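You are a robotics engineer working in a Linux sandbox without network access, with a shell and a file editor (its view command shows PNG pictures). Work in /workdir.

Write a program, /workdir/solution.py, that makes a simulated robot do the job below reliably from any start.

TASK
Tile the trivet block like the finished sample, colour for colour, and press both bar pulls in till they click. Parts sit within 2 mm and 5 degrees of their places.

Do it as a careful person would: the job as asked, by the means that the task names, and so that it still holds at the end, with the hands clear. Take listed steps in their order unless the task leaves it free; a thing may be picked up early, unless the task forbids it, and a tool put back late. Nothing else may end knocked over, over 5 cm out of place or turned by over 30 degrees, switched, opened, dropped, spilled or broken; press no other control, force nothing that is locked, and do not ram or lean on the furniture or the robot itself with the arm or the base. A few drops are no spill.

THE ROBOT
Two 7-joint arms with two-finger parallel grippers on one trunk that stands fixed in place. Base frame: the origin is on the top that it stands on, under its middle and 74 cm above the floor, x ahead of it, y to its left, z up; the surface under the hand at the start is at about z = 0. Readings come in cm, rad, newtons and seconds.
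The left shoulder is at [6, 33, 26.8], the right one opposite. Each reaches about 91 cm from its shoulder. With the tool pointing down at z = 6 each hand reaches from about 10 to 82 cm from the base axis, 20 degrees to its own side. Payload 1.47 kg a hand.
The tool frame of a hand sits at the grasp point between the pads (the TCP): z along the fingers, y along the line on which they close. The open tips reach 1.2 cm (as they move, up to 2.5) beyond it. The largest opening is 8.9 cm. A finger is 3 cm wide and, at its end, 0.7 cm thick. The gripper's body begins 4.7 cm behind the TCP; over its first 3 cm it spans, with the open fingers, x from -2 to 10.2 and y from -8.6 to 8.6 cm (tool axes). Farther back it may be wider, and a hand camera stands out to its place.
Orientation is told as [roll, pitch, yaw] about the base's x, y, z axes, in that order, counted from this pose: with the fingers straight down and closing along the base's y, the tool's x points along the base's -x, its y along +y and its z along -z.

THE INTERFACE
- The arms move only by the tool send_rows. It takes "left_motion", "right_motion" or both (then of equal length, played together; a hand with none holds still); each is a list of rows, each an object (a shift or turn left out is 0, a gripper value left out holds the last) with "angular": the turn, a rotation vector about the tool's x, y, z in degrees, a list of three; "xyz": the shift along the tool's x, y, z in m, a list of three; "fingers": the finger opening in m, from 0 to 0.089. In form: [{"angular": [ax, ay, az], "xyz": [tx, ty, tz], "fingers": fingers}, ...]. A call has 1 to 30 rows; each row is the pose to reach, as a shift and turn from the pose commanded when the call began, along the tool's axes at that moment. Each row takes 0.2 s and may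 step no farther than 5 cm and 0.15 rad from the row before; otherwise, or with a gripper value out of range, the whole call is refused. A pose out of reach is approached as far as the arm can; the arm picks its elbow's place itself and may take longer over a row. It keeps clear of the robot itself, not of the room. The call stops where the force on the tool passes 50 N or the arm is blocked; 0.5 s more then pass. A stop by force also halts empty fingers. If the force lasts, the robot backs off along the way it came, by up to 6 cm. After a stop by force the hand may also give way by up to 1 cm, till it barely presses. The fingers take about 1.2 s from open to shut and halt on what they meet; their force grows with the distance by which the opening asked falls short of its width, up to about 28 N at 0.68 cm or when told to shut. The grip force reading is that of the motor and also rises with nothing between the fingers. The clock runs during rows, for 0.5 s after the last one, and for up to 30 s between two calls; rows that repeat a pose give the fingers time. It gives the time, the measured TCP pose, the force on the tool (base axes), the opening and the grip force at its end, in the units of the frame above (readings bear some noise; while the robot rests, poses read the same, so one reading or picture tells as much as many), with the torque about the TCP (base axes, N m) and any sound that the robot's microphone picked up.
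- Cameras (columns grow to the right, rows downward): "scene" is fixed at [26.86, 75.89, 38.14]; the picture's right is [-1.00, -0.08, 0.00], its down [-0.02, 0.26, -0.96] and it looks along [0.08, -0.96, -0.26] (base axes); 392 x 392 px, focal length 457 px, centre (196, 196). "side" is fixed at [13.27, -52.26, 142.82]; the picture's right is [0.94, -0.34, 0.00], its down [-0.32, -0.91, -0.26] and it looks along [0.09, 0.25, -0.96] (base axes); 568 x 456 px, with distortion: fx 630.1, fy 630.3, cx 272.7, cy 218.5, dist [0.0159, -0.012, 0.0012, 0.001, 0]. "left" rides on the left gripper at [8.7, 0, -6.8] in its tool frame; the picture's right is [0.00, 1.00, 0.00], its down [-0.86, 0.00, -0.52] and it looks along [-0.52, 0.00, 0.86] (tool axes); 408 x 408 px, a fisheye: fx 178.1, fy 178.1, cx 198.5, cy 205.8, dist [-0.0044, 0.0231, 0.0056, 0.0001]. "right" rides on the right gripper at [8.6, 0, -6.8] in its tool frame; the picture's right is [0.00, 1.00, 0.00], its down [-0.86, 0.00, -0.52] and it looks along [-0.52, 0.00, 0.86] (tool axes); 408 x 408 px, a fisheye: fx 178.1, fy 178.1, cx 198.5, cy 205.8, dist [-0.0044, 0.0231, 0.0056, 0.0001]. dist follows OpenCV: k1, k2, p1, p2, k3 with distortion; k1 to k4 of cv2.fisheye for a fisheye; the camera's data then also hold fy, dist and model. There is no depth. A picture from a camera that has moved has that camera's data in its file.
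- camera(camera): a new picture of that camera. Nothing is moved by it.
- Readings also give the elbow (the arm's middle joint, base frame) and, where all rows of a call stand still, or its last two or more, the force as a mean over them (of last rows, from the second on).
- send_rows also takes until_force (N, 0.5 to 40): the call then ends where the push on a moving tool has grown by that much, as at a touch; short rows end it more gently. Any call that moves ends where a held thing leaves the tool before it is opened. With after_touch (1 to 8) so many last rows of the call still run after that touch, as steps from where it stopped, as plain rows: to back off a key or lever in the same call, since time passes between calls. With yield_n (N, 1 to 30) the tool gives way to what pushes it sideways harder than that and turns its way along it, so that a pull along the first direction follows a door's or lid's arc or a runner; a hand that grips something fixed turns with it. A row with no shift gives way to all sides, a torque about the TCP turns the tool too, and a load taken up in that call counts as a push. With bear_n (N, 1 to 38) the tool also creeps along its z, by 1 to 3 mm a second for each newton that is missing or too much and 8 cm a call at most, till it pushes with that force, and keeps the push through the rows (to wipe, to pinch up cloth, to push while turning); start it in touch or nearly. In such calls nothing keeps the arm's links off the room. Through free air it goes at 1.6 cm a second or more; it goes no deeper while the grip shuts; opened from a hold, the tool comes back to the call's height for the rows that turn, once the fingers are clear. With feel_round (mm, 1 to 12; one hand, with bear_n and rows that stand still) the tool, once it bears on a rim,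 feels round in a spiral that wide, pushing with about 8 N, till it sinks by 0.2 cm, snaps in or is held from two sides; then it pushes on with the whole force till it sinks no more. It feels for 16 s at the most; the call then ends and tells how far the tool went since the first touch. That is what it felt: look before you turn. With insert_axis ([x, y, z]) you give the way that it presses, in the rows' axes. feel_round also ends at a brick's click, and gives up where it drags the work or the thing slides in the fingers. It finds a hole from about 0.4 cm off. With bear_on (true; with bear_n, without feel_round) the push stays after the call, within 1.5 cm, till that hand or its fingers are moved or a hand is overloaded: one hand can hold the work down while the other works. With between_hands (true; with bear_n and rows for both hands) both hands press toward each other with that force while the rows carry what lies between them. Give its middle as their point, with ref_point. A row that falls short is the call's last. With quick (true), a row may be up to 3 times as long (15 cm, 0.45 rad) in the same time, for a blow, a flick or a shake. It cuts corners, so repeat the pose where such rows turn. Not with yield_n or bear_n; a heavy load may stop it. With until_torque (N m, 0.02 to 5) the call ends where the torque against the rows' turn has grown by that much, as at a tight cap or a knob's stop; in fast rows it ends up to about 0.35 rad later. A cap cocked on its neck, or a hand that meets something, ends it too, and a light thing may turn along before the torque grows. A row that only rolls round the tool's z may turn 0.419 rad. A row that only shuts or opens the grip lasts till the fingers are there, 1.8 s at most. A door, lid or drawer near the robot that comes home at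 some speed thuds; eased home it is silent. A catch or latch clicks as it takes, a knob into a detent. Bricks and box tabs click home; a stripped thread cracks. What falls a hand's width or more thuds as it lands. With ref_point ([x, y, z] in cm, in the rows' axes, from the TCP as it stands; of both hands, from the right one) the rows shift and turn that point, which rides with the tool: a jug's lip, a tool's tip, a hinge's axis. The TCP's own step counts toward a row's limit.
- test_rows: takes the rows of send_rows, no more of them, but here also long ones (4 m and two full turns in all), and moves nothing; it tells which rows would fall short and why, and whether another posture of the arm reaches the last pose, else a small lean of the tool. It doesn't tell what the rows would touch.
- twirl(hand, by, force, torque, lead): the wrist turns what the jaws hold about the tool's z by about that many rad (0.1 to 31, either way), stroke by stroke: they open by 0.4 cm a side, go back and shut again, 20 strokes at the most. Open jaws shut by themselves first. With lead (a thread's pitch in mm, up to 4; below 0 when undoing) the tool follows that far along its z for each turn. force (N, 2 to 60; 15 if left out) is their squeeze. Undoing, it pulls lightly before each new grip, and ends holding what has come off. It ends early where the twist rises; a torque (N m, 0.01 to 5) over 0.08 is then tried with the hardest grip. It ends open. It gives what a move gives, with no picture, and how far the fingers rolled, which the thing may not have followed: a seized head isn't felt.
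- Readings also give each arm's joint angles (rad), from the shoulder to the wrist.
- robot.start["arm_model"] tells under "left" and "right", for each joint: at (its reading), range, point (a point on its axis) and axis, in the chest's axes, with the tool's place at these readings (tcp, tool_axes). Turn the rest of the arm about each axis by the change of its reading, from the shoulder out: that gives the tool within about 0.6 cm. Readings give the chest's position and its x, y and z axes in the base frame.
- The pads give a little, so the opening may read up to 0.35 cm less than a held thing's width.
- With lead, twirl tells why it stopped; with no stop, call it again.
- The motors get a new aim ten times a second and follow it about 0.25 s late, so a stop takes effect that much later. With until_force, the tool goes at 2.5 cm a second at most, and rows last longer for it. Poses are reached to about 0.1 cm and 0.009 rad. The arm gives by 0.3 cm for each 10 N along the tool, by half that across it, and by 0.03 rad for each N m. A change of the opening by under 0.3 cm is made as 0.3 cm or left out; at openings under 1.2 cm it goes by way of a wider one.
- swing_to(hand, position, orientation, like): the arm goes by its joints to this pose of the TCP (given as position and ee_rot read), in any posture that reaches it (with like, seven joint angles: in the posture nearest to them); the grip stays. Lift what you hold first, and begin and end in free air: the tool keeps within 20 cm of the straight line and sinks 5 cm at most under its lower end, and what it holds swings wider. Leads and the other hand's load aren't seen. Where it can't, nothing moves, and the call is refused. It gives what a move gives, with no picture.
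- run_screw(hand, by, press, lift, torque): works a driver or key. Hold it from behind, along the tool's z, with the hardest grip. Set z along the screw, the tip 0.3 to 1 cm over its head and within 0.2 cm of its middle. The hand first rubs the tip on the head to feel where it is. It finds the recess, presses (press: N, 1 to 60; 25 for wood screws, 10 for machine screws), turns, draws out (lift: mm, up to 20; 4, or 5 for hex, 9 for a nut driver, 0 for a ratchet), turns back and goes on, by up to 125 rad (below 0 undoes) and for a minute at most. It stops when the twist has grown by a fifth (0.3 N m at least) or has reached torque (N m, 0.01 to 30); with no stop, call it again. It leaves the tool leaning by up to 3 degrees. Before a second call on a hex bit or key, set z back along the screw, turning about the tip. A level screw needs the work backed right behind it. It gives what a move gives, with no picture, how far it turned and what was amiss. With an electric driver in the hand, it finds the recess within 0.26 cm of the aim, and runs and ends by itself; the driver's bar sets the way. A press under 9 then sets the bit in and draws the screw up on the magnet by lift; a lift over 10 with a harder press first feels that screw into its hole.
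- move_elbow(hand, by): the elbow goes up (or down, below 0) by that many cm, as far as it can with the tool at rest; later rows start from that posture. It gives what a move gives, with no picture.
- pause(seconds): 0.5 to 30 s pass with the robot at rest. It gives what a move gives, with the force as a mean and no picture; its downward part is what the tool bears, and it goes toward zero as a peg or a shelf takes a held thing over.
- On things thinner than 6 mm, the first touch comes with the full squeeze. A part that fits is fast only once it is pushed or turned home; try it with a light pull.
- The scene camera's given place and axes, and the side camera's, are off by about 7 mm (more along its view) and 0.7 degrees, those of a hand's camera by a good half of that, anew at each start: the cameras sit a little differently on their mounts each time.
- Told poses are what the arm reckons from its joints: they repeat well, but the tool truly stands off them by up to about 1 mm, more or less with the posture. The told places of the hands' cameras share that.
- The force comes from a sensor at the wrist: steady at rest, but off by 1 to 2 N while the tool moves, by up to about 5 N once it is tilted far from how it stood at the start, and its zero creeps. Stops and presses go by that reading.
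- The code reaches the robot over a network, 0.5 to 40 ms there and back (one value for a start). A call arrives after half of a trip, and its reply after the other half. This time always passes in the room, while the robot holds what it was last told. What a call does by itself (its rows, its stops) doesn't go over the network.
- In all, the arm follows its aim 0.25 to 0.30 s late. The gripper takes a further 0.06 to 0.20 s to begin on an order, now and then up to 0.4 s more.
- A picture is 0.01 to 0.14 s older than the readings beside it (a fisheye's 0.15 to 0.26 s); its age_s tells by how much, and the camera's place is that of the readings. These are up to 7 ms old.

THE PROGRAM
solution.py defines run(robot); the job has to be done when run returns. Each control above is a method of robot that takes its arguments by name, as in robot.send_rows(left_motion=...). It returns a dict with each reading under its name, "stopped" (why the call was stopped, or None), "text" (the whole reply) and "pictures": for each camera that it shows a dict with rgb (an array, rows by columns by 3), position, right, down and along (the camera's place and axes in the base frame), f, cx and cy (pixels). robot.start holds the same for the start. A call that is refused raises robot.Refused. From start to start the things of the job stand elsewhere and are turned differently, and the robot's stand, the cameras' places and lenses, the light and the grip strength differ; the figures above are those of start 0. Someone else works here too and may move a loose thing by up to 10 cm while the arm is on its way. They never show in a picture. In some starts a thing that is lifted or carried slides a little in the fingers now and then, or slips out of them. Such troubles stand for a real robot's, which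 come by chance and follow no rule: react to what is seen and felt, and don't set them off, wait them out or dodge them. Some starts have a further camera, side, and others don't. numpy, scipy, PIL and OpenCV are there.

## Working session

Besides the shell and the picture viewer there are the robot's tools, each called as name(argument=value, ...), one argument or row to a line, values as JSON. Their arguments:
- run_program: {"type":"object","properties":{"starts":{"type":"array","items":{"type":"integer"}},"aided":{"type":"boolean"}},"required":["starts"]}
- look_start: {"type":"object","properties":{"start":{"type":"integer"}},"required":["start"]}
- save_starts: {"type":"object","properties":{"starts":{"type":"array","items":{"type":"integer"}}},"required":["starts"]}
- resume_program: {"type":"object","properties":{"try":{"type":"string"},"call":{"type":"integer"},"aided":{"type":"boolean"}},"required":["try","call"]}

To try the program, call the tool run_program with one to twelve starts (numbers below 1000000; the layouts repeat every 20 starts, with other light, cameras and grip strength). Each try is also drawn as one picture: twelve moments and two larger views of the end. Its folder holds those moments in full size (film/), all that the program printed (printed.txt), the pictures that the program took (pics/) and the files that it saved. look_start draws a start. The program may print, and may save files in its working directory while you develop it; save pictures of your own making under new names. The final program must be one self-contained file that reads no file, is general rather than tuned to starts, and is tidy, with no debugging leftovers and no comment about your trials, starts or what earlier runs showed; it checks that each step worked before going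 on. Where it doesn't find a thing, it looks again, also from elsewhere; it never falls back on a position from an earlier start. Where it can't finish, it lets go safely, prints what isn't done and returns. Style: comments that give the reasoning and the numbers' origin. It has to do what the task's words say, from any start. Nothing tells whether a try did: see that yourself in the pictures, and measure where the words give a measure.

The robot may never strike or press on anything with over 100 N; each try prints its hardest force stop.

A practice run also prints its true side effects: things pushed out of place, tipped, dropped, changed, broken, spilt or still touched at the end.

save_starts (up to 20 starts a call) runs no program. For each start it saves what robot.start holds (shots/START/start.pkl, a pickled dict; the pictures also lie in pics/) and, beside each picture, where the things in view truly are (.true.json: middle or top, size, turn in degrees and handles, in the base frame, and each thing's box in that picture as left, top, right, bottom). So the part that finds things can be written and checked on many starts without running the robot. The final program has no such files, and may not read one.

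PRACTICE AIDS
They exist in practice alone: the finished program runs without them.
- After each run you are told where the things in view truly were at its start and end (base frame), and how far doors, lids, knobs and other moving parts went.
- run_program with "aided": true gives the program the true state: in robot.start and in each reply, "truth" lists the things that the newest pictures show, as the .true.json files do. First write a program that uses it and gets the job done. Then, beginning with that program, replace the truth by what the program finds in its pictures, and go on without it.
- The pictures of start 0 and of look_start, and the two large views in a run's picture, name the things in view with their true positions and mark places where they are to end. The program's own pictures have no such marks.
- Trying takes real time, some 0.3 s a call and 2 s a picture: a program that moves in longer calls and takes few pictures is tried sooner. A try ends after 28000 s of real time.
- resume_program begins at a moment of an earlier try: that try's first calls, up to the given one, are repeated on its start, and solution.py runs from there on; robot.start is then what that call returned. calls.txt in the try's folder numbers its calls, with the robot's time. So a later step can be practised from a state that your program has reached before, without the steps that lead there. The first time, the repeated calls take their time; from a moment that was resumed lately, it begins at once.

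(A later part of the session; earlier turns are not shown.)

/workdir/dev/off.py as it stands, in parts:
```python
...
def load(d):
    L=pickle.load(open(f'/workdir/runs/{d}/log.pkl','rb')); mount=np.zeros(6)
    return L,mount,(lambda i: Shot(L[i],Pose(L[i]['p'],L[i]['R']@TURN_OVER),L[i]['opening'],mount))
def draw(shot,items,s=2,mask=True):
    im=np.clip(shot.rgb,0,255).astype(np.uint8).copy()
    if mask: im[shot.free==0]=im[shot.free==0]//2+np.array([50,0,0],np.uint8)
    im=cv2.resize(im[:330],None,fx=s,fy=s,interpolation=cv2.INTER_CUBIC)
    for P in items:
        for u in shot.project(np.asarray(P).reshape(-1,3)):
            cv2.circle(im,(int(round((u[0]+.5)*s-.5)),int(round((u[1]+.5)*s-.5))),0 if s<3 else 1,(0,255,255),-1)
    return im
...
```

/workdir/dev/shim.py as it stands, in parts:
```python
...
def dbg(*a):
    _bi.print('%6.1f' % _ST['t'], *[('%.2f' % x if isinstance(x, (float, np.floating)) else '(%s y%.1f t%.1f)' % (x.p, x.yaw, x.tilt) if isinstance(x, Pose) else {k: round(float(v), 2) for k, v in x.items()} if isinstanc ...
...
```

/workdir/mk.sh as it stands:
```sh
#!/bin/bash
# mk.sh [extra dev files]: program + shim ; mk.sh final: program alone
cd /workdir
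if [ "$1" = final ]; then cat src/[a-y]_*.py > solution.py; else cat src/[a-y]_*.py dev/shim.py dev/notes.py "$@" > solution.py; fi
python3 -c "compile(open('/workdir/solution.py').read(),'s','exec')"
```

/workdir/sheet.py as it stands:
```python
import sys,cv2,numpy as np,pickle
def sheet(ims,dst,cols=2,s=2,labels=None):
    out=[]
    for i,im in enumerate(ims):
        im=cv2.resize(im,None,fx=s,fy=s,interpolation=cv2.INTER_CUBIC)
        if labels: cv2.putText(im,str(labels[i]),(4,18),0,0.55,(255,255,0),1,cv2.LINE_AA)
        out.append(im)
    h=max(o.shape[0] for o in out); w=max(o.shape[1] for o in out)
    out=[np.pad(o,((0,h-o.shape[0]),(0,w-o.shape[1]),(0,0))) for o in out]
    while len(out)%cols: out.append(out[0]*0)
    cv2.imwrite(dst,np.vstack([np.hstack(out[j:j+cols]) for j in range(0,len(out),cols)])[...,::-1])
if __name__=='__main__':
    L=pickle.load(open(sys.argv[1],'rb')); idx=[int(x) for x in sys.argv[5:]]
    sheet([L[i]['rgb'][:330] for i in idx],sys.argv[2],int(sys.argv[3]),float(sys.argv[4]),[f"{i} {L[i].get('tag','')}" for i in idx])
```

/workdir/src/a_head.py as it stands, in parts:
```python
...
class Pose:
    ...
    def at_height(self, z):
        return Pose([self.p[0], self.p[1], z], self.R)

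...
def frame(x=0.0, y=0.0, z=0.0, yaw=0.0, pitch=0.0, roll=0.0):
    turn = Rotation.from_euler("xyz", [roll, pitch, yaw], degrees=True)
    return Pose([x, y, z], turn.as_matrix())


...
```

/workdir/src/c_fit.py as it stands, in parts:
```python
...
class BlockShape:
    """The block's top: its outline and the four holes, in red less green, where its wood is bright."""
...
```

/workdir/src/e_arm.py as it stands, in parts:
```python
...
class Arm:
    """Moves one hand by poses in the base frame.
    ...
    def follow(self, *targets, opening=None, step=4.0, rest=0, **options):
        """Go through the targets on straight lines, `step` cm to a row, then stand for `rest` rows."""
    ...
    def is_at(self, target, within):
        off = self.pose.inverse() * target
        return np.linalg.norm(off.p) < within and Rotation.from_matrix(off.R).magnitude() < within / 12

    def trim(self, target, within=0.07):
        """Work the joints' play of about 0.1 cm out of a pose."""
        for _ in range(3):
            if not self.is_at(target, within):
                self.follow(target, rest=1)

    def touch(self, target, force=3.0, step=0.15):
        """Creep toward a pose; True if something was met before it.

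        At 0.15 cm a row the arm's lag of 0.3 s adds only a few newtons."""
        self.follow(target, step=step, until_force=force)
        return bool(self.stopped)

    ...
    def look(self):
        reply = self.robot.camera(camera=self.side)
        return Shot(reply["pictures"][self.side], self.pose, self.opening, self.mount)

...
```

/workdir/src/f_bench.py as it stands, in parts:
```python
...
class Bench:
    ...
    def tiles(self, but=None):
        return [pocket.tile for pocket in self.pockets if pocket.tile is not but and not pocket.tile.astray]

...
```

run_program(
  starts=[144,145,151,143],
  aided=true,
)

```text
start 144: the program ran to its end; ended at 622 s after 390 calls; force stops 0; side effects: tv pull1 is still touched; picture: runs/020_start144/film.png
truly, at the start (base frame, cm): trivet block middle [27.5, -22.0, 2.6], turned -90.0 degrees; long tile middle [24.5, -46.0, 1.4], turned -89.0 degrees; square tile middle [24.5, -55.4, 1.4], turned -90.0 degrees; long tile middle [24.5, 2.0, 1.4], turned -92.0 degrees; square tile middle [24.5, 11.4, 1.4], turned -90.0 degrees; medium tile middle [30.0, -44.7, 1.4], turned -92.0 degrees; short tile middle [30.0, -54.1, 1.4], turned -91.0 degrees; medium tile middle [30.0, 0.7, 1.4], turned -88.0 degrees; short tile middle [30.0, 10.1, 1.4], turned -90.0 degrees; medium tile middle [35.5, -44.7, 1.4], turned -88.0 degrees; short tile middle [35.5, -54.1, 1.4], turned -92.0 degrees; medium tile middle [35.5, 0.7, 1.4], turned -89.0 degrees; short tile middle [35.5, 10.1, 1.4], turned -91.0 degrees; medium tile middle [41.0, -44.7, 1.4], turned -88.0 degrees; short tile middle [41.0, -54.1, 1.4], turned -91.0 degrees; medium tile middle [41.0, 0.7, 1.4], turned -92.0 degrees
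truly, at the end (base frame, cm): trivet block middle [27.5, -22.0, 2.6], turned -90.0 degrees; long tile middle [24.9, -22.0, 4.4], turned -90.0 degrees; square tile middle [27.6, -12.9, 4.4], turned -89.0 degrees; long tile middle [30.1, -16.8, 4.4], turned -90.0 degrees; square tile middle [30.1, -23.3, 4.4], turned -90.0 degrees; medium tile middle [22.3, -15.5, 4.4], turned -90.0 degrees; short tile middle [27.5, -29.8, 4.4], turned -90.0 degrees; medium tile middle [27.5, -18.1, 4.4], turned -90.0 degrees; short tile middle [22.3, -22.0, 4.4], turned -90.0 degrees; medium tile middle [30.1, -28.5, 4.4], turned -90.0 degrees; short tile middle [24.9, -29.8, 4.4], turned -89.0 degrees; medium tile middle [32.7, -20.7, 4.4], turned -90.0 degrees; short tile middle [32.8, -14.2, 4.4], turned -90.0 degrees; medium tile middle [22.3, -28.5, 4.4], turned -90.0 degrees; short tile middle [27.5, -24.6, 4.4], turned -90.0 degrees; medium tile middle [32.8, -28.5, 4.4], turned -90.0 degrees
 _send2
    if 'bear_n' in o: dbg('   bear', o, self.pose, _ST['f'])
                      ~~~^^^^^^^^^^^^^^^^^^^^^^^^^^^^^^^^^^^
  File "solution.py", line 1609, in dbg
    _bi.print('%6.1f' % _ST['t'], *[('%.2f' % x if isinstance(x, (float, np.floating)) else '(%s y%.1f t%.1f)' % (x.p, x.yaw, x.tilt) if isinstance(x, Pose) else {k: round(float(v), 2) for k, v in x.items()} if isinstance(x, dict) else x) for x in a], file=_OUT, flush=True)
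                                                                                                                                                                            ~~~~~^^^
TypeError: float() argument must be a string or a real number, not 'list'

start 145: the program ran to its end; ended at 586 s after 346 calls; force stops 0; side effects: tv pull0 is still touched; picture: runs/020_start145/film.png
truly, at the start (base frame, cm): trivet block middle [27.5, -22.0, 2.6], turned -90.0 degrees; long tile middle [24.5, -46.0, 1.4], turned -89.0 degrees; square tile middle [24.5, -55.4, 1.4], turned -90.0 degrees; long tile middle [24.5, 2.0, 1.4], turned -92.0 degrees; square tile middle [24.5, 11.4, 1.4], turned -90.0 degrees; medium tile middle [30.0, -44.7, 1.4], turned -92.0 degrees; short tile middle [30.0, -54.1, 1.4], turned -91.0 degrees; medium tile middle [30.0, 0.7, 1.4], turned -88.0 degrees; short tile middle [30.0, 10.1, 1.4], turned -90.0 degrees; medium tile middle [35.5, -44.7, 1.4], turned -88.0 degrees; short tile middle [35.5, -54.1, 1.4], turned -92.0 degrees; medium tile middle [35.5, 0.7, 1.4], turned -89.0 degrees; short tile middle [35.5, 10.1, 1.4], turned -91.0 degrees; medium tile middle [41.0, -44.7, 1.4], turned -88.0 degrees; short tile middle [41.0, -54.1, 1.4], turned -91.0 degrees; medium tile middle [41.0, 0.7, 1.4], turned -92.0 degrees
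truly, at the end (base frame, cm): trivet block middle [27.5, -22.0, 2.6], turned -90.0 degrees; long tile middle [24.9, -22.0, 4.4], turned -90.0 degrees; square tile middle [27.5, -12.9, 4.4], turned -90.0 degrees; long tile middle [30.1, -16.8, 4.4], turned -90.0 degrees; square tile middle [30.1, -23.3, 4.4], turned -90.0 degrees; medium tile middle [22.3, -15.5, 4.4], turned -90.0 degrees; short tile middle [27.5, -29.8, 4.4], turned -90.0 degrees; medium tile middle [27.5, -18.1, 4.4], turned -90.0 degrees; short tile middle [24.9, -29.8, 4.4], turned -90.0 degrees; medium tile middle [30.1, -28.5, 4.4], turned -90.0 degrees; short tile middle [22.3, -22.0, 4.4], turned -90.0 degrees; medium tile middle [32.7, -20.7, 4.4], turned -90.0 degrees; short tile middle [32.7, -14.2, 4.4], turned -90.0 degrees; medium tile middle [32.7, -28.5, 4.4], turned -90.0 degrees; short tile middle [27.5, -24.6, 4.4], turned -90.0 degrees; medium tile middle [22.3, -28.5, 4.4], turned -90.0 degrees
 _send2
    if 'bear_n' in o: dbg('   bear', o, self.pose, _ST['f'])
                      ~~~^^^^^^^^^^^^^^^^^^^^^^^^^^^^^^^^^^^
  File "solution.py", line 1609, in dbg
    _bi.print('%6.1f' % _ST['t'], *[('%.2f' % x if isinstance(x, (float, np.floating)) else '(%s y%.1f t%.1f)' % (x.p, x.yaw, x.tilt) if isinstance(x, Pose) else {k: round(float(v), 2) for k, v in x.items()} if isinstance(x, dict) else x) for x in a], file=_OUT, flush=True)
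                                                                                                                                                                            ~~~~~^^^
TypeError: float() argument must be a string or a real number, not 'list'

start 151: the program ran to its end; ended at 828 s after 565 calls; force stops 0; side effects: none; picture: runs/020_start151/film.png
truly, at the start (base frame, cm): trivet block middle [27.2, -20.7, 2.6], turned -90.0 degrees; long tile middle [24.1, -44.7, 1.4], turned -89.0 degrees; square tile middle [24.1, -54.1, 1.4], turned -90.0 degrees; long tile middle [24.2, 3.3, 1.4], turned -92.0 degrees; square tile middle [24.3, 12.7, 1.4], turned -90.0 degrees; medium tile middle [29.6, -43.4, 1.4], turned -92.0 degrees; short tile middle [29.6, -52.8, 1.4], turned -91.0 degrees; medium tile middle [29.7, 2.0, 1.4], turned -88.0 degrees; short tile middle [29.7, 11.4, 1.4], turned -90.0 degrees; medium tile middle [35.1, -43.5, 1.4], turned -88.0 degrees; short tile middle [35.1, -52.9, 1.4], turned -92.0 degrees; medium tile middle [35.2, 1.9, 1.4], turned -89.0 degrees; short tile middle [35.2, 11.3, 1.4], turned -91.0 degrees; medium tile middle [40.6, -43.5, 1.4], turned -88.0 degrees; short tile middle [40.6, -52.9, 1.4], turned -91.0 degrees; medium tile middle [40.7, 1.9, 1.4], turned -92.0 degrees
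truly, at the end (base frame, cm): trivet block middle [27.2, -20.7, 2.6], turned -90.0 degrees; long tile middle [24.6, -20.7, 4.4], turned -90.0 degrees; square tile middle [27.2, -11.7, 4.4], turned -90.0 degrees; long tile middle [29.8, -15.5, 4.4], turned -90.0 degrees; square tile middle [29.7, -22.0, 4.4], turned -90.0 degrees; medium tile middle [21.9, -14.2, 4.4], turned -90.0 degrees; short tile middle [27.2, -28.6, 4.4], turned -91.0 degrees; medium tile middle [27.2, -16.8, 4.4], turned -90.0 degrees; short tile middle [24.6, -28.5, 4.4], turned -90.0 degrees; medium tile middle [29.7, -27.2, 4.4], turned -90.0 degrees; short tile middle [22.0, -20.7, 4.4], turned -90.0 degrees; medium tile middle [32.4, -19.4, 4.4], turned -90.0 degrees; short tile middle [27.2, -23.3, 4.4], turned -90.0 degrees; medium tile middle [22.0, -27.2, 4.4], turned -90.0 degrees; short tile middle [32.4, -13.0, 4.4], turned -90.0 degrees; medium tile middle [32.4, -27.2, 4.4], turned -90.0 degrees

start 143: the program ran to its end; ended at 584 s after 357 calls; force stops 0; side effects: tv pull0 is still touched; picture: runs/020_start143/film.png
truly, at the start (base frame, cm): trivet block middle [27.3, -20.9, 2.6], turned -90.0 degrees; long tile middle [24.5, -44.9, 1.4], turned -89.0 degrees; square tile middle [24.5, -54.3, 1.4], turned -90.0 degrees; long tile middle [24.2, 3.1, 1.4], turned -92.0 degrees; square tile middle [24.1, 12.5, 1.4], turned -90.0 degrees; medium tile middle [29.9, -43.6, 1.4], turned -92.0 degrees; short tile middle [30.0, -53.0, 1.4], turned -91.0 degrees; medium tile middle [29.7, 1.8, 1.4], turned -88.0 degrees; short tile middle [29.6, 11.2, 1.4], turned -90.0 degrees; medium tile middle [35.4, -43.5, 1.4], turned -88.0 degrees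; short tile middle [35.5, -52.9, 1.4], turned -92.0 degrees; medium tile middle [35.2, 1.8, 1.4], turned -89.0 degrees; short tile middle [35.1, 11.2, 1.4], turned -91.0 degrees; medium tile middle [40.9, -43.5, 1.4], turned -88.0 degrees; short tile middle [41.0, -52.9, 1.4], turned -91.0 degrees; medium tile middle [40.7, 1.9, 1.4], turned -92.0 degrees
truly, at the end (base frame, cm): trivet block middle [27.3, -20.9, 2.6], turned -90.0 degrees; long tile middle [24.7, -20.9, 4.4], turned -90.0 degrees; square tile middle [27.2, -11.8, 4.4], turned -90.0 degrees; long tile middle [29.9, -15.6, 4.4], turned -90.0 degrees; square tile middle [29.9, -22.2, 4.4], turned -89.0 degrees; medium tile middle [22.1, -14.4, 4.4], turned -89.0 degrees; short tile middle [27.4, -28.7, 4.4], turned -90.0 degrees; medium tile middle [27.3, -17.0, 4.4], turned -90.0 degrees; short tile middle [22.1, -20.9, 4.4], turned -90.0 degrees; medium tile middle [30.0, -27.4, 4.4], turned -89.0 degrees; short tile middle [24.8, -28.7, 4.4], turned -89.0 degrees; medium tile middle [32.6, -19.6, 4.4], turned -90.0 degrees; short tile middle [32.5, -13.0, 4.4], turned -90.0 degrees; medium tile middle [32.5, -27.4, 4.4], turned -90.0 degrees; short tile middle [27.4, -23.5, 4.4], turned -90.0 degrees; medium tile middle [22.2, -27.4, 4.4], turned -90.0 degrees
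 _send2
    if 'bear_n' in o: dbg('   bear', o, self.pose, _ST['f'])
                      ~~~^^^^^^^^^^^^^^^^^^^^^^^^^^^^^^^^^^^
  File "solution.py", line 1609, in dbg
    _bi.print('%6.1f' % _ST['t'], *[('%.2f' % x if isinstance(x, (float, np.floating)) else '(%s y%.1f t%.1f)' % (x.p, x.yaw, x.tilt) if isinstance(x, Pose) else {k: round(float(v), 2) for k, v in x.items()} if isinstance(x, dict) else x) for x in a], file=_OUT, flush=True)
                                                                                                                                                                            ~~~~~^^^
TypeError: float() argument must be a string or a real number, not 'list'
```

```bash
cd /workdir && cat > pl.sh <<'E'
#!/bin/bash
# pl.sh run: the pull phase of each log
r=$1; shift; [ $# -eq 0 ] && set -- $(ls runs | grep "^${r}_" | sed 's/.*start//')
for s in "$@"; do echo "== $s"; sed -n '/--- pull/,$p' runs/${r}_start$s/dbg.txt | grep -v "${V:-blockcheck \[\|bar held\|   feel \|   bear {'bear_n': [123][0-9]\|END}" | sed 's/  */ /g; s/ y0.0 t0.0//; s/All tiles.*/ALL DONE/' | cut -c1-${W:-170}; done
E
chmod +x pl.sh; ./pl.sh 020
```

```text
== 143
 481.8 --- pull -1 call 309
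 495.7 INJECT drop at [-12.94 0.06 7.15] 16 19
 495.7 insert raised Slipped('injected')
 495.7 PRINT a pull: injected
 499.5 NOT IN RACK 70
 507.2 PULL AT 74 0.79 [-11.4 -0.28 0.76] [-1. 0.01 0.01]
 517.6 GRIP True ([ 2.33 4.8 -2.07] y90.0 t90.8) [-270. 0.02 90.81] 1.32 ([-13.84 -5.06 0.35] y-0.5 t0.0)
 529.1 bar touch ([ 35.97 -43.79 3.69] y164.9 t0.8) -4.78
 530.0 bar touch ([ 35.98 -43.82 3.69] y164.8 t0.7) -4.78
 532.3 LAID ([ 36.04 -43.82 6.63] y164.8 t0.7) [-195.22 -0.74 -0.06]
 536.8 NOT IN RACK 75
 545.5 PULL AT 79 0.75 [27.03 5.06 -2.44] [0.26 0.96 0.06]
 556.1 GRIP True ([-0.01 0. -2.06] y0.0 t90.0) [ 0. 0. 90.] 1.20 ([27.03 5.06 -2.87] y-15.1 t0.0)
 567.3 bar touch ([ 27.37 -35.88 8.3 ] y-179.6 t90.0) 1.33
 584.4 FEEL ['t: 584.4', "right joints allow a turn about the tool's z of: [4.363, -2.967]", 'the right tool went since the first touch: [-0.22, 0.07, -0.06]']
 584.4 Traceback (most recent call last):
 File "solution.py", line 1661, in run
 try: (globals().get('experiment') or _run)(_Proxy(robot))
 ~~~~~~~~~~~~~~~~~~~~~~~~~~~~~~~~~~~~~^^^^^^^^^^^^^^^
 File "solution.py", line 1737, in experiment
 f.fit()
 ~~~~~^^
 File "solution.py", line 1655, in new
 note(self, *a, **k); return old(self, *a, **k)
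 ~~~^^^^^^^^^^^^^^^
 File "solution.py", line 1379, in fit
 end = self.insert()
 File "solution.py", line 1647, in new
 try: r = old(self, *a, **k)
 ~~~^^^^^^^^^^^^^^^
 File "solution.py", line 1492, in insert
 arm.send([arm.pose] * 8, bear_n=8, **options)
 ~~~~~~~~^^^^^^^^^^^^^^^^^^^^^^^^^^^^^^^^^^^^^
 File "solution.py", line 1725, in _send4
 return _send3(self, poses, opening, **o)
 File "solution.py", line 1707, in _send2
 if 'bear_n' in o: dbg(' bear', o, self.pose, _ST['f'])
 ~~~^^^^^^^^^^^^^^^^^^^^^^^^^^^^^^^^^^^
 File "solution.py", line 1609, in dbg
 _bi.print('%6.1f' % _ST['t'], *[('%.2f' % x if isinstance(x, (float, np.floating)) else '(%s y%.1f t%.1f)' % (x.p, x.yaw, x.tilt) if isinstance(x, Pose) else {k: round(f
 ~~~~~^^^
TypeError: float() argument must be a string or a real number, not 'list'

== 144
 463.0 --- pull -1 call 294
 480.2 bar touch ([27.62 -9.08 9.55] y-0.1 t0.2) 1.03
 482.3 bear {'bear_n': 8.0} ([27.65 -9.04 8.62] y0.0 t0.3) [-4.5, -0.8, 7.1]
 485.5 inserted ([ 0. 0. -1.41] y-0.0 t0.0)
 495.6 HEARD ['heard: snap'] 'snap'
 519.3 --- pull 1 call 336
 534.6 INJECT drop at [12.91 -0.12 9.49] 13 19
 534.6 insert raised Slipped('injected')
 534.6 PRINT a pull: injected
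 538.4 NOT IN RACK 78
 546.2 PULL AT 82 0.69 [12.17 2.77 4.52] [-0.05 -0.02 -1. ]
 555.5 PULL AT 86 0.69 [12.19 2.65 4.51] [-0.05 -0.02 -1. ]
 565.7 GRIP True ([ 0.03 0. -2.08] y180.0 t3.1) [-180. 0.27 3.07] 1.20 ([12.19 2.65 4.06] y-73.0 t0.0)
 573.8 bar touch ([ 31.97 -48. 6.45] y-149.6 t35.1) -2.07
 576.1 LAID ([ 31.07 -46.48 8.92] y-149.6 t35.1) [-149.6 0.11 35.12]
 580.3 NOT IN RACK 87
 588.4 PULL AT 91 0.76 [25.47 4.26 -2.31] [0.86 0.51 0.01]
 597.9 GRIP True ([-0.07 0. -2.07] y-0.0 t90.0) [ 0. 0. 90.] 1.20 ([25.47 4.26 -2.87] y-59.6 t0.0)
 609.2 bar touch ([ 27.47 -36.98 8.33] y179.8 t89.9) 1.31
 621.5 FEEL ['t: 621.5', "right joints allow a turn about the tool's z of: [4.189, -1.396]", 'the right tool went since the first touch: [-0.92, 0.1, 0.02]']
 621.5 Traceback (most recent call last):
 File "solution.py", line 1661, in run
 try: (globals().get('experiment') or _run)(_Proxy(robot))
 ~~~~~~~~~~~~~~~~~~~~~~~~~~~~~~~~~~~~~^^^^^^^^^^^^^^^
 File "solution.py", line 1737, in experiment
 f.fit()
 ~~~~~^^
 File "solution.py", line 1655, in new
 note(self, *a, **k); return old(self, *a, **k)
 ~~~^^^^^^^^^^^^^^^
 File "solution.py", line 1379, in fit
 end = self.insert()
 File "solution.py", line 1647, in new
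 try: r = old(self, *a, **k)
 ~~~^^^^^^^^^^^^^^^
 File "solution.py", line 1492, in insert
 arm.send([arm.pose] * 8, bear_n=8, **options)
 ~~~~~~~~^^^^^^^^^^^^^^^^^^^^^^^^^^^^^^^^^^^^^
 File "solution.py", line 1725, in _send4
 return _send3(self, poses, opening, **o)
 File "solution.py", line 1707, in _send2
 if 'bear_n' in o: dbg(' bear', o, self.pose, _ST['f'])
 ~~~^^^^^^^^^^^^^^^^^^^^^^^^^^^^^^^^^^^
 File "solution.py", line 1609, in dbg
 _bi.print('%6.1f' % _ST['t'], *[('%.2f' % x if isinstance(x, (float, np.floating)) else '(%s y%.1f t%.1f)' % (x.p, x.yaw, x.tilt) if isinstance(x, Pose) else {k: round(f
 ~~~~~^^^
TypeError: float() argument must be a string or a real number, not 'list'

== 145
 488.9 --- pull -1 call 303
 501.6 INJECT drop at [-10.2 8.91 9.42] 5 19
 501.6 insert raised Slipped('injected')
 501.6 PRINT a pull: injected
 503.6 NOT IN RACK 70
 510.6 PULL AT 74 0.70 [-9.03 9.13 -2.25] [0.05 0.96 0.28]
 521.2 GRIP True ([-2.23 4.8 -2.71] y-90.2 t106.5) [-90.24 -0.81 106.52] 1.33 ([-4.13 11.18 -1.95] y87.3 t0.0)
 533.6 bar touch ([ 27.18 -50.46 3.73] y-104.8 t16.5) -4.75
 536.4 LAID ([ 26.92 -51.32 6.6 ] y-104.9 t16.5) [-104.91 16.5 1.09]
 539.6 NOT IN RACK 75
 548.5 PULL AT 79 0.76 [26.96 5.11 -2.29] [ 0.96 -0.28 0. ]
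 559.9 GRIP True ([-0.01 0. -2.13] y0.0 t90.0) [ 0. 0. 90.] 1.19 ([26.96 5.11 -2.87] y-106.3 t0.0)
 568.9 bar touch ([ 27.46 -36.98 8.3 ] y-179.9 t90.1) 1.32
 586.1 FEEL ['t: 586.1', "right joints allow a turn about the tool's z of: [4.363, -2.967]", 'the right tool went since the first touch: [-0.12, -0.06, -0.01]']
 586.1 Traceback (most recent call last):
 File "solution.py", line 1661, in run
 try: (globals().get('experiment') or _run)(_Proxy(robot))
 ~~~~~~~~~~~~~~~~~~~~~~~~~~~~~~~~~~~~~^^^^^^^^^^^^^^^
 File "solution.py", line 1737, in experiment
 f.fit()
 ~~~~~^^
 File "solution.py", line 1655, in new
 note(self, *a, **k); return old(self, *a, **k)
 ~~~^^^^^^^^^^^^^^^
 File "solution.py", line 1379, in fit
 end = self.insert()
 File "solution.py", line 1647, in new
 try: r = old(self, *a, **k)
 ~~~^^^^^^^^^^^^^^^
 File "solution.py", line 1492, in insert
 arm.send([arm.pose] * 8, bear_n=8, **options)
 ~~~~~~~~^^^^^^^^^^^^^^^^^^^^^^^^^^^^^^^^^^^^^
 File "solution.py", line 1725, in _send4
 return _send3(self, poses, opening, **o)
 File "solution.py", line 1707, in _send2
 if 'bear_n' in o: dbg(' bear', o, self.pose, _ST['f'])
 ~~~^^^^^^^^^^^^^^^^^^^^^^^^^^^^^^^^^^^
 File "solution.py", line 1609, in dbg
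 _bi.print('%6.1f' % _ST['t'], *[('%.2f' % x if isinstance(x, (float, np.floating)) else '(%s y%.1f t%.1f)' % (x.p, x.yaw, x.tilt) if isinstance(x, Pose) else {k: round(f
 ~~~~~^^^
TypeError: float() argument must be a string or a real number, not 'list'

== 151
 473.5 --- pull -1 call 303
 491.2 bar touch ([27.21 -7.8 8.77] y-0.2 t0.4) 0.24
 493.5 inserted ([-0.02 -0. -1.55])
 509.6 HEARD ['heard: snap'] 'snap'
 533.8 --- pull 1 call 348
 546.2 INJECT drop at [11.21 5.61 9.45] 8 19
 546.2 insert raised Slipped('injected')
 546.2 PRINT a pull: injected
 548.9 NOT IN RACK 81
 556.5 PULL AT 85 0.68 [9.88 8.37 2.84] [ 0.32 -0.1 -0.94]
 564.5 PULL AT 89 0.68 [9.65 8.51 2.78] [ 0.2 -0.26 -0.94]
 573.1 GRIP True ([-0.06 -0. -2.06] y0.0 t19.4) [ 0. -19.05 -3.88] 1.20 ([9.65 8.51 2.33] y-40.9 t0.0)
 581.1 bar touch ([ 31.52 -46.82 7.35] y-145.8 t35.0) -1.18
 584.4 LAID ([ 30.57 -45.33 9.87] y-145.8 t35.0) [-145.82 -1.32 35.01]
 588.3 NOT IN RACK 90
 596.1 PULL AT 94 0.75 [26.95 3.38 -2.44] [0.89 0.45 0.04]
 607.2 GRIP True ([ 0.01 0. -2.01] y-0.0 t90.0) [ 0. 0. 90.] 1.20 ([26.95 3.38 -2.87] y-63.6 t0.0)
 616.0 insert raised Setback('the arm does not reach there')
 616.0 PRINT a pull: the arm does not reach there
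 621.9 insert raised Setback('the arm does not reach there')
 621.9 PRINT a pull: the arm does not reach there
 631.5 bar touch ([ 32.13 -47.69 3.62] y-149.9 t0.3) -4.91
 632.6 bar touch ([ 32.17 -47.81 3.43] y-150.0 t0.1) -5.10
 634.8 LAID ([ 32.1 -47.74 6.45] y-150.0 t0.2) [-150. 0.11 0.11]
 637.9 NOT IN RACK 95
 645.7 PULL AT 99 0.75 [27.01 4.96 -2.69] [0.86 0.5 0.1 ]
 655.4 GRIP True ([-0.02 0. -2.01] y-0.0 t90.0) [ 0. 0. 90.] 1.20 ([27.01 4.96 -2.87] y-60.2 t0.0)
 664.3 insert raised Setback('the arm does not reach there')
 664.3 PRINT a pull: the arm does not reach there
 670.4 insert raised Setback('the arm does not reach there')
 670.4 PRINT a pull: the arm does not reach there
 680.0 bar touch ([ 32.13 -47.78 3.68] y-150.2 t0.4) -4.85
 681.0 bar touch ([ 32.13 -47.74 3.47] y-150.2 t0.2) -5.06
 683.2 LAID ([ 32.03 -47.77 6.43] y-150.2 t0.2) [-150.23 -0.17 0.17]
 686.3 NOT IN RACK 100
 694.1 PULL AT 104 0.75 [26.97 4.95 -2.43] [0.86 0.5 0.05]
 704.0 GRIP True ([-0.04 0. -2.01] y-0.0 t90.0) [ 0. 0. 90.] 1.20 ([26.97 4.95 -2.87] y-59.9 t0.0)
 712.8 insert raised Setback('the arm does not reach there')
 712.8 PRINT a pull: the arm does not reach there
 718.9 insert raised Setback('the arm does not reach there')
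 718.9 PRINT a pull: the arm does not reach there
 728.5 bar touch ([ 32.08 -47.81 3.71] y-150.1 t0.3) -4.82
 729.5 bar touch ([ 32.05 -47.82 3.46] y-149.6 t0.3) -5.07
 731.8 LAID ([ 32.03 -47.73 6.45] y-149.6 t0.2) [-149.6 -0.23 0. ]
 734.9 NOT IN RACK 105
 742.6 PULL AT 109 0.75 [26.95 4.94 -2.41] [0.86 0.51 0.03]
 751.2 GRIP True ([ 0.04 0. -2.1 ] y0.0 t90.0) [ 0. 0. 90.] 1.20 ([26.95 4.94 -2.87] y-59.3 t0.0)
 760.0 insert raised Setback('the arm does not reach there')
 760.0 PRINT a pull: the arm does not reach there
 766.1 insert raised Setback('the arm does not reach there')
 766.1 PRINT a pull: the arm does not reach there
 775.7 bar touch ([ 32.14 -47.79 3.73] y-150.1 t0.1) -4.80
 776.7 bar touch ([ 32.16 -47.77 3.52] y-150.1 t0.2) -5.01
 779.0 LAID ([ 32.13 -47.74 6.52] y-150.1 t0.2) [-150.11 0.11 0.17]
 782.1 NOT IN RACK 110
 789.8 PULL AT 114 0.75 [27.03 5.03 -2.5 ] [0.87 0.49 0.05]
 799.4 GRIP True ([ 0.03 -0. -2.06] y0.0 t90.0) [ 0. 0. 90.] 1.20 ([27.03 5.03 -2.87] y-60.6 t0.0)
 808.2 insert raised Setback('the arm does not reach there')
 808.2 PRINT a pull: the arm does not reach there
 814.3 insert raised Setback('the arm does not reach there')
 814.3 PRINT a pull: the arm does not reach there
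 814.3 GIVEUP a pull could not be fitted
 823.9 bar touch ([ 32.16 -47.71 4.36] y-150.6 t0.6) -4.17
 825.0 bar touch ([ 32.17 -47.81 3.51] y-150.6 t0.5) -5.02
 827.9 PRINT Not done: the right pull
```

```bash
cd /workdir && sed -i "s/{k: round(float(v), 2) for k, v in x.items()} if isinstance(x, dict)/{k: np.round(v, 2).tolist() for k, v in x.items()} if isinstance(x, dict)/" dev/shim.py && tail -5 runs/020_start145/calls.txt; tail -5 runs/020_start144/calls.txt; grep ' block (' runs/020_start14[45]/dbg.txt | cut -c1-160; cat > dev/e11.py <<'E'
def experiment(robot):
    arm = Arm(robot, 'right'); dbg(arm.pose, arm.pose.angles, arm.elbow, robot.start['right_joint angles'], arm.force, robot.start['right_moment'], robot.start['arm_model']['right']['range'] if 'arm_model' in robot.start else '')
    arm.look()
    arm.follow(frame(z=1) * arm.pose, rest=2); dbg(arm.pose, arm.force)
    arm.look()
    left = Arm(robot, 'left')
    left.follow(frame(42, 0, 28, -90), frame(44, -25, 24, -90, -10, 0), rest=2); dbg(left.pose, left.stopped)
    cv2.imwrite('left.png', np.asarray(robot.camera(camera='left')['pictures']['left']['rgb'])[..., ::-1])
E
./mk.sh dev/e11.py
```

```text
342 559.9 s send_rows
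343 565.3 s send_rows
344 566.2 s send_rows
345 568.9 s send_rows
346 586.1 s send_rows
386 604.6 s send_rows
387 605.6 s send_rows
388 606.5 s send_rows
389 609.2 s send_rows
390 621.5 s send_rows
runs/020_start144/dbg.txt:  27.5 block ([ 27.6  -22.02   3.87] y-90.1 t0.0) [ 0.38  0.3  -1.08  0.19 -0.01  0.19] [3, 2, 3, 2, 4, 2, 1, 3, 2, 2, 4, 1, 3, 2, 3, 
runs/020_start145/dbg.txt:  30.1 block ([ 27.47 -21.99   3.83] y-89.9 t0.0) [ 0.1  -0.11  0.1   0.29 -0.03 -0.4 ] [3, 2, 3, 2, 4, 2, 1, 3, 2, 2, 4, 1, 3, 2, 3, 
```

resume_program(
  try="020_start145",
  call=345,
  aided=true,
)

```text
start 145: the program ran to its end; ended at 573 s after 5 calls; force stops 0; side effects: tv pull0 is still touched; picture: runs/021_start145/film.png
truly, at the start (base frame, cm): trivet block middle [27.5, -22.0, 2.6], turned -90.0 degrees; long tile middle [24.5, -46.0, 1.4], turned -89.0 degrees; square tile middle [24.5, -55.4, 1.4], turned -90.0 degrees; long tile middle [24.5, 2.0, 1.4], turned -92.0 degrees; square tile middle [24.5, 11.4, 1.4], turned -90.0 degrees; medium tile middle [30.0, -44.7, 1.4], turned -92.0 degrees; short tile middle [30.0, -54.1, 1.4], turned -91.0 degrees; medium tile middle [30.0, 0.7, 1.4], turned -88.0 degrees; short tile middle [30.0, 10.1, 1.4], turned -90.0 degrees; medium tile middle [35.5, -44.7, 1.4], turned -88.0 degrees; short tile middle [35.5, -54.1, 1.4], turned -92.0 degrees; medium tile middle [35.5, 0.7, 1.4], turned -89.0 degrees; short tile middle [35.5, 10.1, 1.4], turned -91.0 degrees; medium tile middle [41.0, -44.7, 1.4], turned -88.0 degrees; short tile middle [41.0, -54.1, 1.4], turned -91.0 degrees; medium tile middle [41.0, 0.7, 1.4], turned -92.0 degrees
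truly, at the end (base frame, cm): trivet block middle [27.5, -22.0, 2.6], turned -90.0 degrees; long tile middle [24.9, -22.0, 4.4], turned -90.0 degrees; square tile middle [27.5, -12.9, 4.4], turned -90.0 degrees; long tile middle [30.1, -16.8, 4.4], turned -90.0 degrees; square tile middle [30.1, -23.3, 4.4], turned -90.0 degrees; medium tile middle [22.3, -15.5, 4.4], turned -90.0 degrees; short tile middle [27.5, -29.8, 4.4], turned -90.0 degrees; medium tile middle [27.5, -18.1, 4.4], turned -90.0 degrees; short tile middle [24.9, -29.8, 4.4], turned -90.0 degrees; medium tile middle [30.1, -28.5, 4.4], turned -90.0 degrees; short tile middle [22.3, -22.0, 4.4], turned -90.0 degrees; medium tile middle [32.7, -20.7, 4.4], turned -90.0 degrees; short tile middle [32.7, -14.2, 4.4], turned -90.0 degrees; medium tile middle [32.7, -28.5, 4.4], turned -90.0 degrees; short tile middle [27.5, -24.6, 4.4], turned -90.0 degrees; medium tile middle [22.3, -28.4, 4.4], turned -90.0 degrees
```

```bash
cd /workdir && d=$(ls -d runs/021*); cat $d/dbg.txt | cut -c1-400; cd dev && cat > o24.py <<E
from off import *
L,m,S=load('$(basename $d)'); m[:]=[0.1,-0.11,0.1,0.29/57,-0.03/57,-0.4/57]
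b=frame(27.47,-21.99,3.83,-89.9)
ims=[]
for i in (0,1):
    s=S(i); pull=s.hand*frame(0,0,-2.13,roll=90)
    pts=[(x,0,-z) for x in (-4.8,4.8) for z in np.linspace(0,4.45,10)]
    ims.append(draw(s,[pull(np.array(pts)),b(BlockShape().holes[:,:3])],3,False)[200:,150:1150])
cv2.imwrite('/workdir/v/a.png',np.hstack(ims)[...,::-1])
E
python3 o24.py
```

```text
   0.0 ([ 27.48 -36.97   8.3 ] y-179.9 t90.1) [-179.91   -0.11  -90.07] [7.4, -56.19, 45.4] [1.496, -0.747, -2.508, 2.375, 0.38, 1.524, -1.141] [-0.8  0.2  1.1] [-0.09, -0.06, -0.15] [[-3.05433, 3.05433], [-2.02458, 2.05949], [-3.05433, 3.05433], [-0.05236, 3.15905], [-3.05433, 3.05433], [-1.65806, 3.10669], [-3.05433, 3.05433]]
 570.1 ([ 27.5  -36.99   9.29] y-179.9 t90.1) [-0.8  0.  -0.3]
 573.5 ([41.69  0.44 27.98] y-88.6 t0.2) None
 573.5 END calls 5 pics 2 cpu 0.05
```

View /workdir/v/a.png

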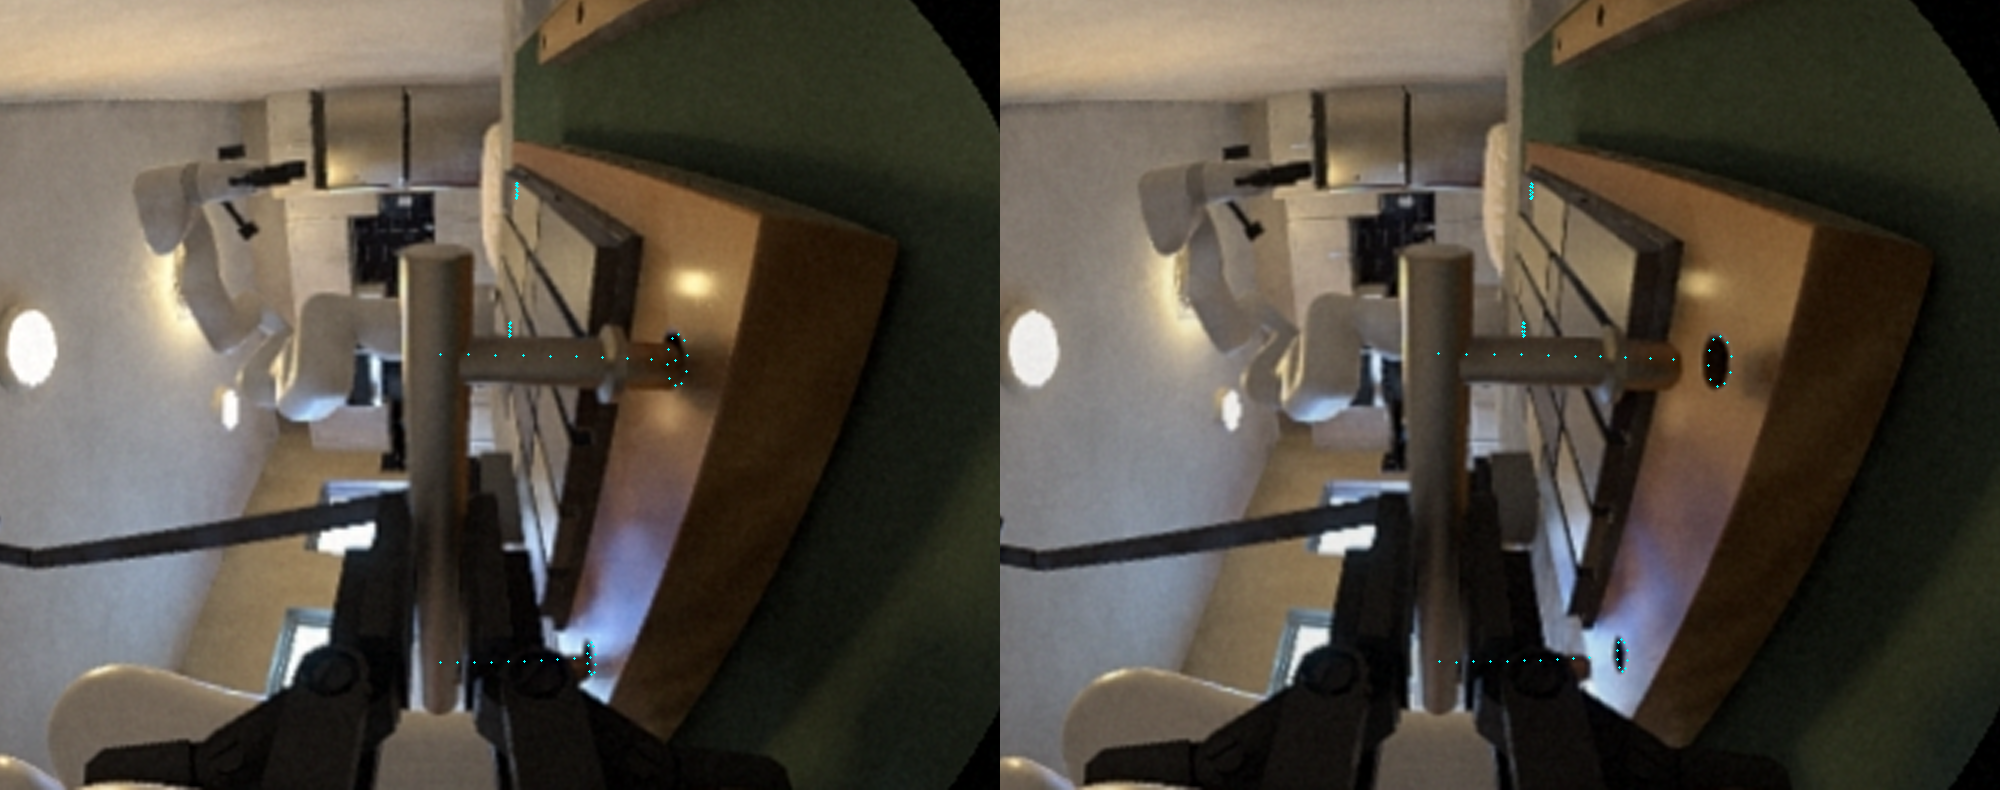

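```bash
cd /workdir && cat > dev/e11.py <<'E'
def experiment(robot):
    arm = Arm(robot, 'right'); p0 = arm.pose
    for force in (4, 10):
        for dy in (-0.3, -0.15, 0, 0.15, 0.3):
            line = []
            for dx in (-0.3, -0.15, 0, 0.15, 0.3):
                over = frame(dx, dy, 0.35) * p0
                arm.follow(arm.pose.at_height(over.p[2]), over, rest=1); arm.trim(over)
                arm.touch(frame(z=-1.1) * over, force=force)
                line.append('%5.2f' % (arm.pose.p[2] - p0.p[2]))
            dbg(force, 'dy', dy, *line)
    arm.look()
E
./mk.sh dev/e11.py
```

```text
(no output)
```

resume_program(
  try="020_start145",
  call=345,
  aided=true,
)

```text
start 145: the program ran to its end; ended at 796 s after 182 calls; force stops 0; side effects: tv pull0 is still touched; picture: runs/022_start145/film.png
truly, at the start (base frame, cm): trivet block middle [27.5, -22.0, 2.6], turned -90.0 degrees; long tile middle [24.5, -46.0, 1.4], turned -89.0 degrees; square tile middle [24.5, -55.4, 1.4], turned -90.0 degrees; long tile middle [24.5, 2.0, 1.4], turned -92.0 degrees; square tile middle [24.5, 11.4, 1.4], turned -90.0 degrees; medium tile middle [30.0, -44.7, 1.4], turned -92.0 degrees; short tile middle [30.0, -54.1, 1.4], turned -91.0 degrees; medium tile middle [30.0, 0.7, 1.4], turned -88.0 degrees; short tile middle [30.0, 10.1, 1.4], turned -90.0 degrees; medium tile middle [35.5, -44.7, 1.4], turned -88.0 degrees; short tile middle [35.5, -54.1, 1.4], turned -92.0 degrees; medium tile middle [35.5, 0.7, 1.4], turned -89.0 degrees; short tile middle [35.5, 10.1, 1.4], turned -91.0 degrees; medium tile middle [41.0, -44.7, 1.4], turned -88.0 degrees; short tile middle [41.0, -54.1, 1.4], turned -91.0 degrees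; medium tile middle [41.0, 0.7, 1.4], turned -92.0 degrees
truly, at the end (base frame, cm): trivet block middle [27.5, -22.0, 2.6], turned -90.0 degrees; long tile middle [24.9, -22.0, 4.4], turned -90.0 degrees; square tile middle [27.5, -12.9, 4.4], turned -90.0 degrees; long tile middle [30.1, -16.8, 4.4], turned -90.0 degrees; square tile middle [30.1, -23.3, 4.4], turned -90.0 degrees; medium tile middle [22.3, -15.4, 4.4], turned -90.0 degrees; short tile middle [27.5, -29.8, 4.4], turned -90.0 degrees; medium tile middle [27.5, -18.1, 4.4], turned -90.0 degrees; short tile middle [24.9, -29.8, 4.4], turned -90.0 degrees; medium tile middle [30.1, -28.5, 4.4], turned -90.0 degrees; short tile middle [22.3, -22.0, 4.4], turned -90.0 degrees; medium tile middle [32.7, -20.7, 4.4], turned -90.0 degrees; short tile middle [32.7, -14.2, 4.4], turned -90.0 degrees; medium tile middle [32.7, -28.5, 4.4], turned -90.0 degrees; short tile middle [27.5, -24.6, 4.4], turned -90.0 degrees; medium tile middle [22.3, -28.4, 4.4], turned -90.0 degrees
```

```bash
cd /workdir && cat runs/022*/dbg.txt | cut -c1-200
```

```text
 592.3 4 dy -0.30  0.01  0.02  0.00  0.02  0.03
 616.5 4 dy -0.15  0.01  0.00  0.00  0.01  0.02
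 633.0 4 dy 0  0.02 -0.02  0.00  0.02  0.01
 651.5 4 dy 0.15  0.01  0.04 -0.02 -0.01  0.03
 670.3 4 dy 0.30  0.02 -0.04 -0.07 -0.06  0.02
 694.9 10 dy -0.30  0.04  0.00  0.01 -0.01 -0.02
 717.7 10 dy -0.15 -0.03  0.00 -0.02 -0.02 -0.06
 740.1 10 dy 0 -0.09 -0.10 -0.17 -0.24 -0.35
 767.1 10 dy 0.15 -0.46 -0.63 -0.66 -0.59 -0.66
 796.4 10 dy 0.30 -0.63 -0.62 -0.65 -0.66 -0.68
 796.4 END calls 182 pics 1 cpu 0.49
```

```bash
cd /workdir/dev && sed -i "s/021_start145/022_start145/; s/for i in (0,1)/for i in (0,)/" o24.py && python3 o24.py
```

```text
(no output)
```

View /workdir/v/a.png

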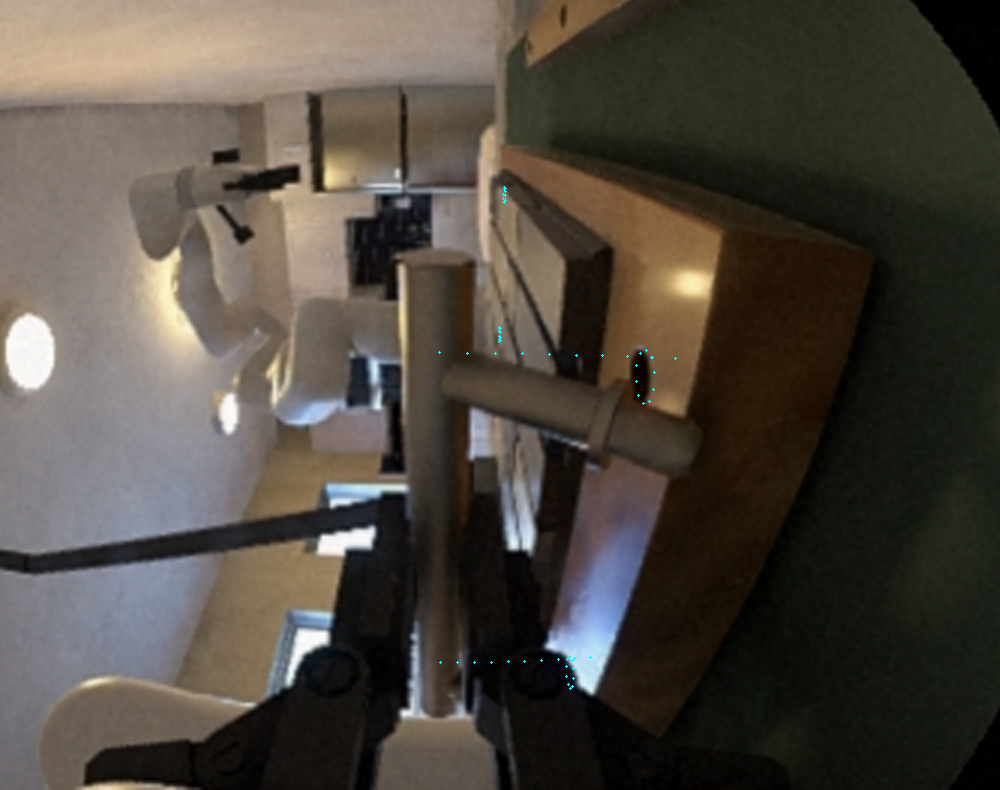

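```bash
cd /workdir && grep -n " 60[67]\.\| 61[0-9]\." runs/020_start151/calls.txt | head -12; grep MEND runs/020_start151/dbg.txt | tail -2 | cut -c1-120; cat > dev/e11.py <<'E'
def experiment(robot):
    arm = Arm(robot, 'right')
    def st(tag):
        r = robot.pause(seconds=0.5); dbg(tag, arm.pose.p, arm.pose.angles, arm.elbow, r['right_joint angles'], arm.stopped)
    st('start'); p0 = arm.pose
    for x, y, yaw in ((27.2, -35.7, -180), (29.2, -35.2, -180), (28.7, -35.5, -180)):
        for via in (0, 1):
            arm.follow(arm.pose.at_height(13.3), p0.at_height(13.3), rest=1); st('over')
            t = frame(x, y, 10.5, yaw, 0, -90)
            route = [frame(x + 6, y - 12, 16, yaw, 0, -90)] * via + [t.at_height(13.3), t]
            arm.follow(*route, step=2.5, rest=2); st('%s %s via %d ok %s' % (x, y, via, arm.is_at(t, 0.6)))
E
./mk.sh dev/e11.py
```

```text
394:394 606.1 s send_rows
395:395 607.2 s send_rows
396:396 610.5 s send_rows
397:397 611.2 s send_rows
398:398 612.0 s send_rows
399:399 613.1 s send_rows
400:400 613.9 s move_elbow
401:401 614.6 s send_rows
402:402 615.3 s send_rows
403:403 616.0 s send_rows
404:404 616.8 s send_rows
405:405 617.5 s send_rows
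 810.4    MEND ([ 28.78 -39.37  18.1 ] y-168.1 t51.4) [25.81, -35.99, 48.9]
 812.1    MENDED ([ 28.59 -39.12  21.03] y-168.6 t51.0) [22.91, -36.09, 51.11]
```

resume_program(
  try="020_start151",
  call=395,
  aided=true,
)

```text
start 151: the program ran to its end; ended at 649 s after 25 calls; force stops 0; side effects: tv pull1 is still touched; picture: runs/023_start151/film.png
truly, at the start (base frame, cm): trivet block middle [27.2, -20.7, 2.6], turned -90.0 degrees; long tile middle [24.1, -44.7, 1.4], turned -89.0 degrees; square tile middle [24.1, -54.1, 1.4], turned -90.0 degrees; long tile middle [24.2, 3.3, 1.4], turned -92.0 degrees; square tile middle [24.3, 12.7, 1.4], turned -90.0 degrees; medium tile middle [29.6, -43.4, 1.4], turned -92.0 degrees; short tile middle [29.6, -52.8, 1.4], turned -91.0 degrees; medium tile middle [29.7, 2.0, 1.4], turned -88.0 degrees; short tile middle [29.7, 11.4, 1.4], turned -90.0 degrees; medium tile middle [35.1, -43.5, 1.4], turned -88.0 degrees; short tile middle [35.1, -52.9, 1.4], turned -92.0 degrees; medium tile middle [35.2, 1.9, 1.4], turned -89.0 degrees; short tile middle [35.2, 11.3, 1.4], turned -91.0 degrees; medium tile middle [40.6, -43.5, 1.4], turned -88.0 degrees; short tile middle [40.6, -52.9, 1.4], turned -91.0 degrees; medium tile middle [40.7, 1.9, 1.4], turned -92.0 degrees
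truly, at the end (base frame, cm): trivet block middle [27.2, -20.7, 2.6], turned -90.0 degrees; long tile middle [24.6, -20.7, 4.4], turned -90.0 degrees; square tile middle [27.2, -11.7, 4.4], turned -90.0 degrees; long tile middle [29.8, -15.5, 4.4], turned -90.0 degrees; square tile middle [29.7, -22.0, 4.4], turned -90.0 degrees; medium tile middle [21.9, -14.2, 4.4], turned -90.0 degrees; short tile middle [27.2, -28.6, 4.4], turned -91.0 degrees; medium tile middle [27.2, -16.8, 4.4], turned -90.0 degrees; short tile middle [24.6, -28.5, 4.4], turned -90.0 degrees; medium tile middle [29.7, -27.2, 4.4], turned -90.0 degrees; short tile middle [22.0, -20.7, 4.4], turned -90.0 degrees; medium tile middle [32.4, -19.4, 4.4], turned -90.0 degrees; short tile middle [27.2, -23.3, 4.4], turned -90.0 degrees; medium tile middle [22.0, -27.2, 4.4], turned -90.0 degrees; short tile middle [32.4, -13.0, 4.4], turned -90.0 degrees; medium tile middle [32.4, -27.2, 4.4], turned -90.0 degrees
```

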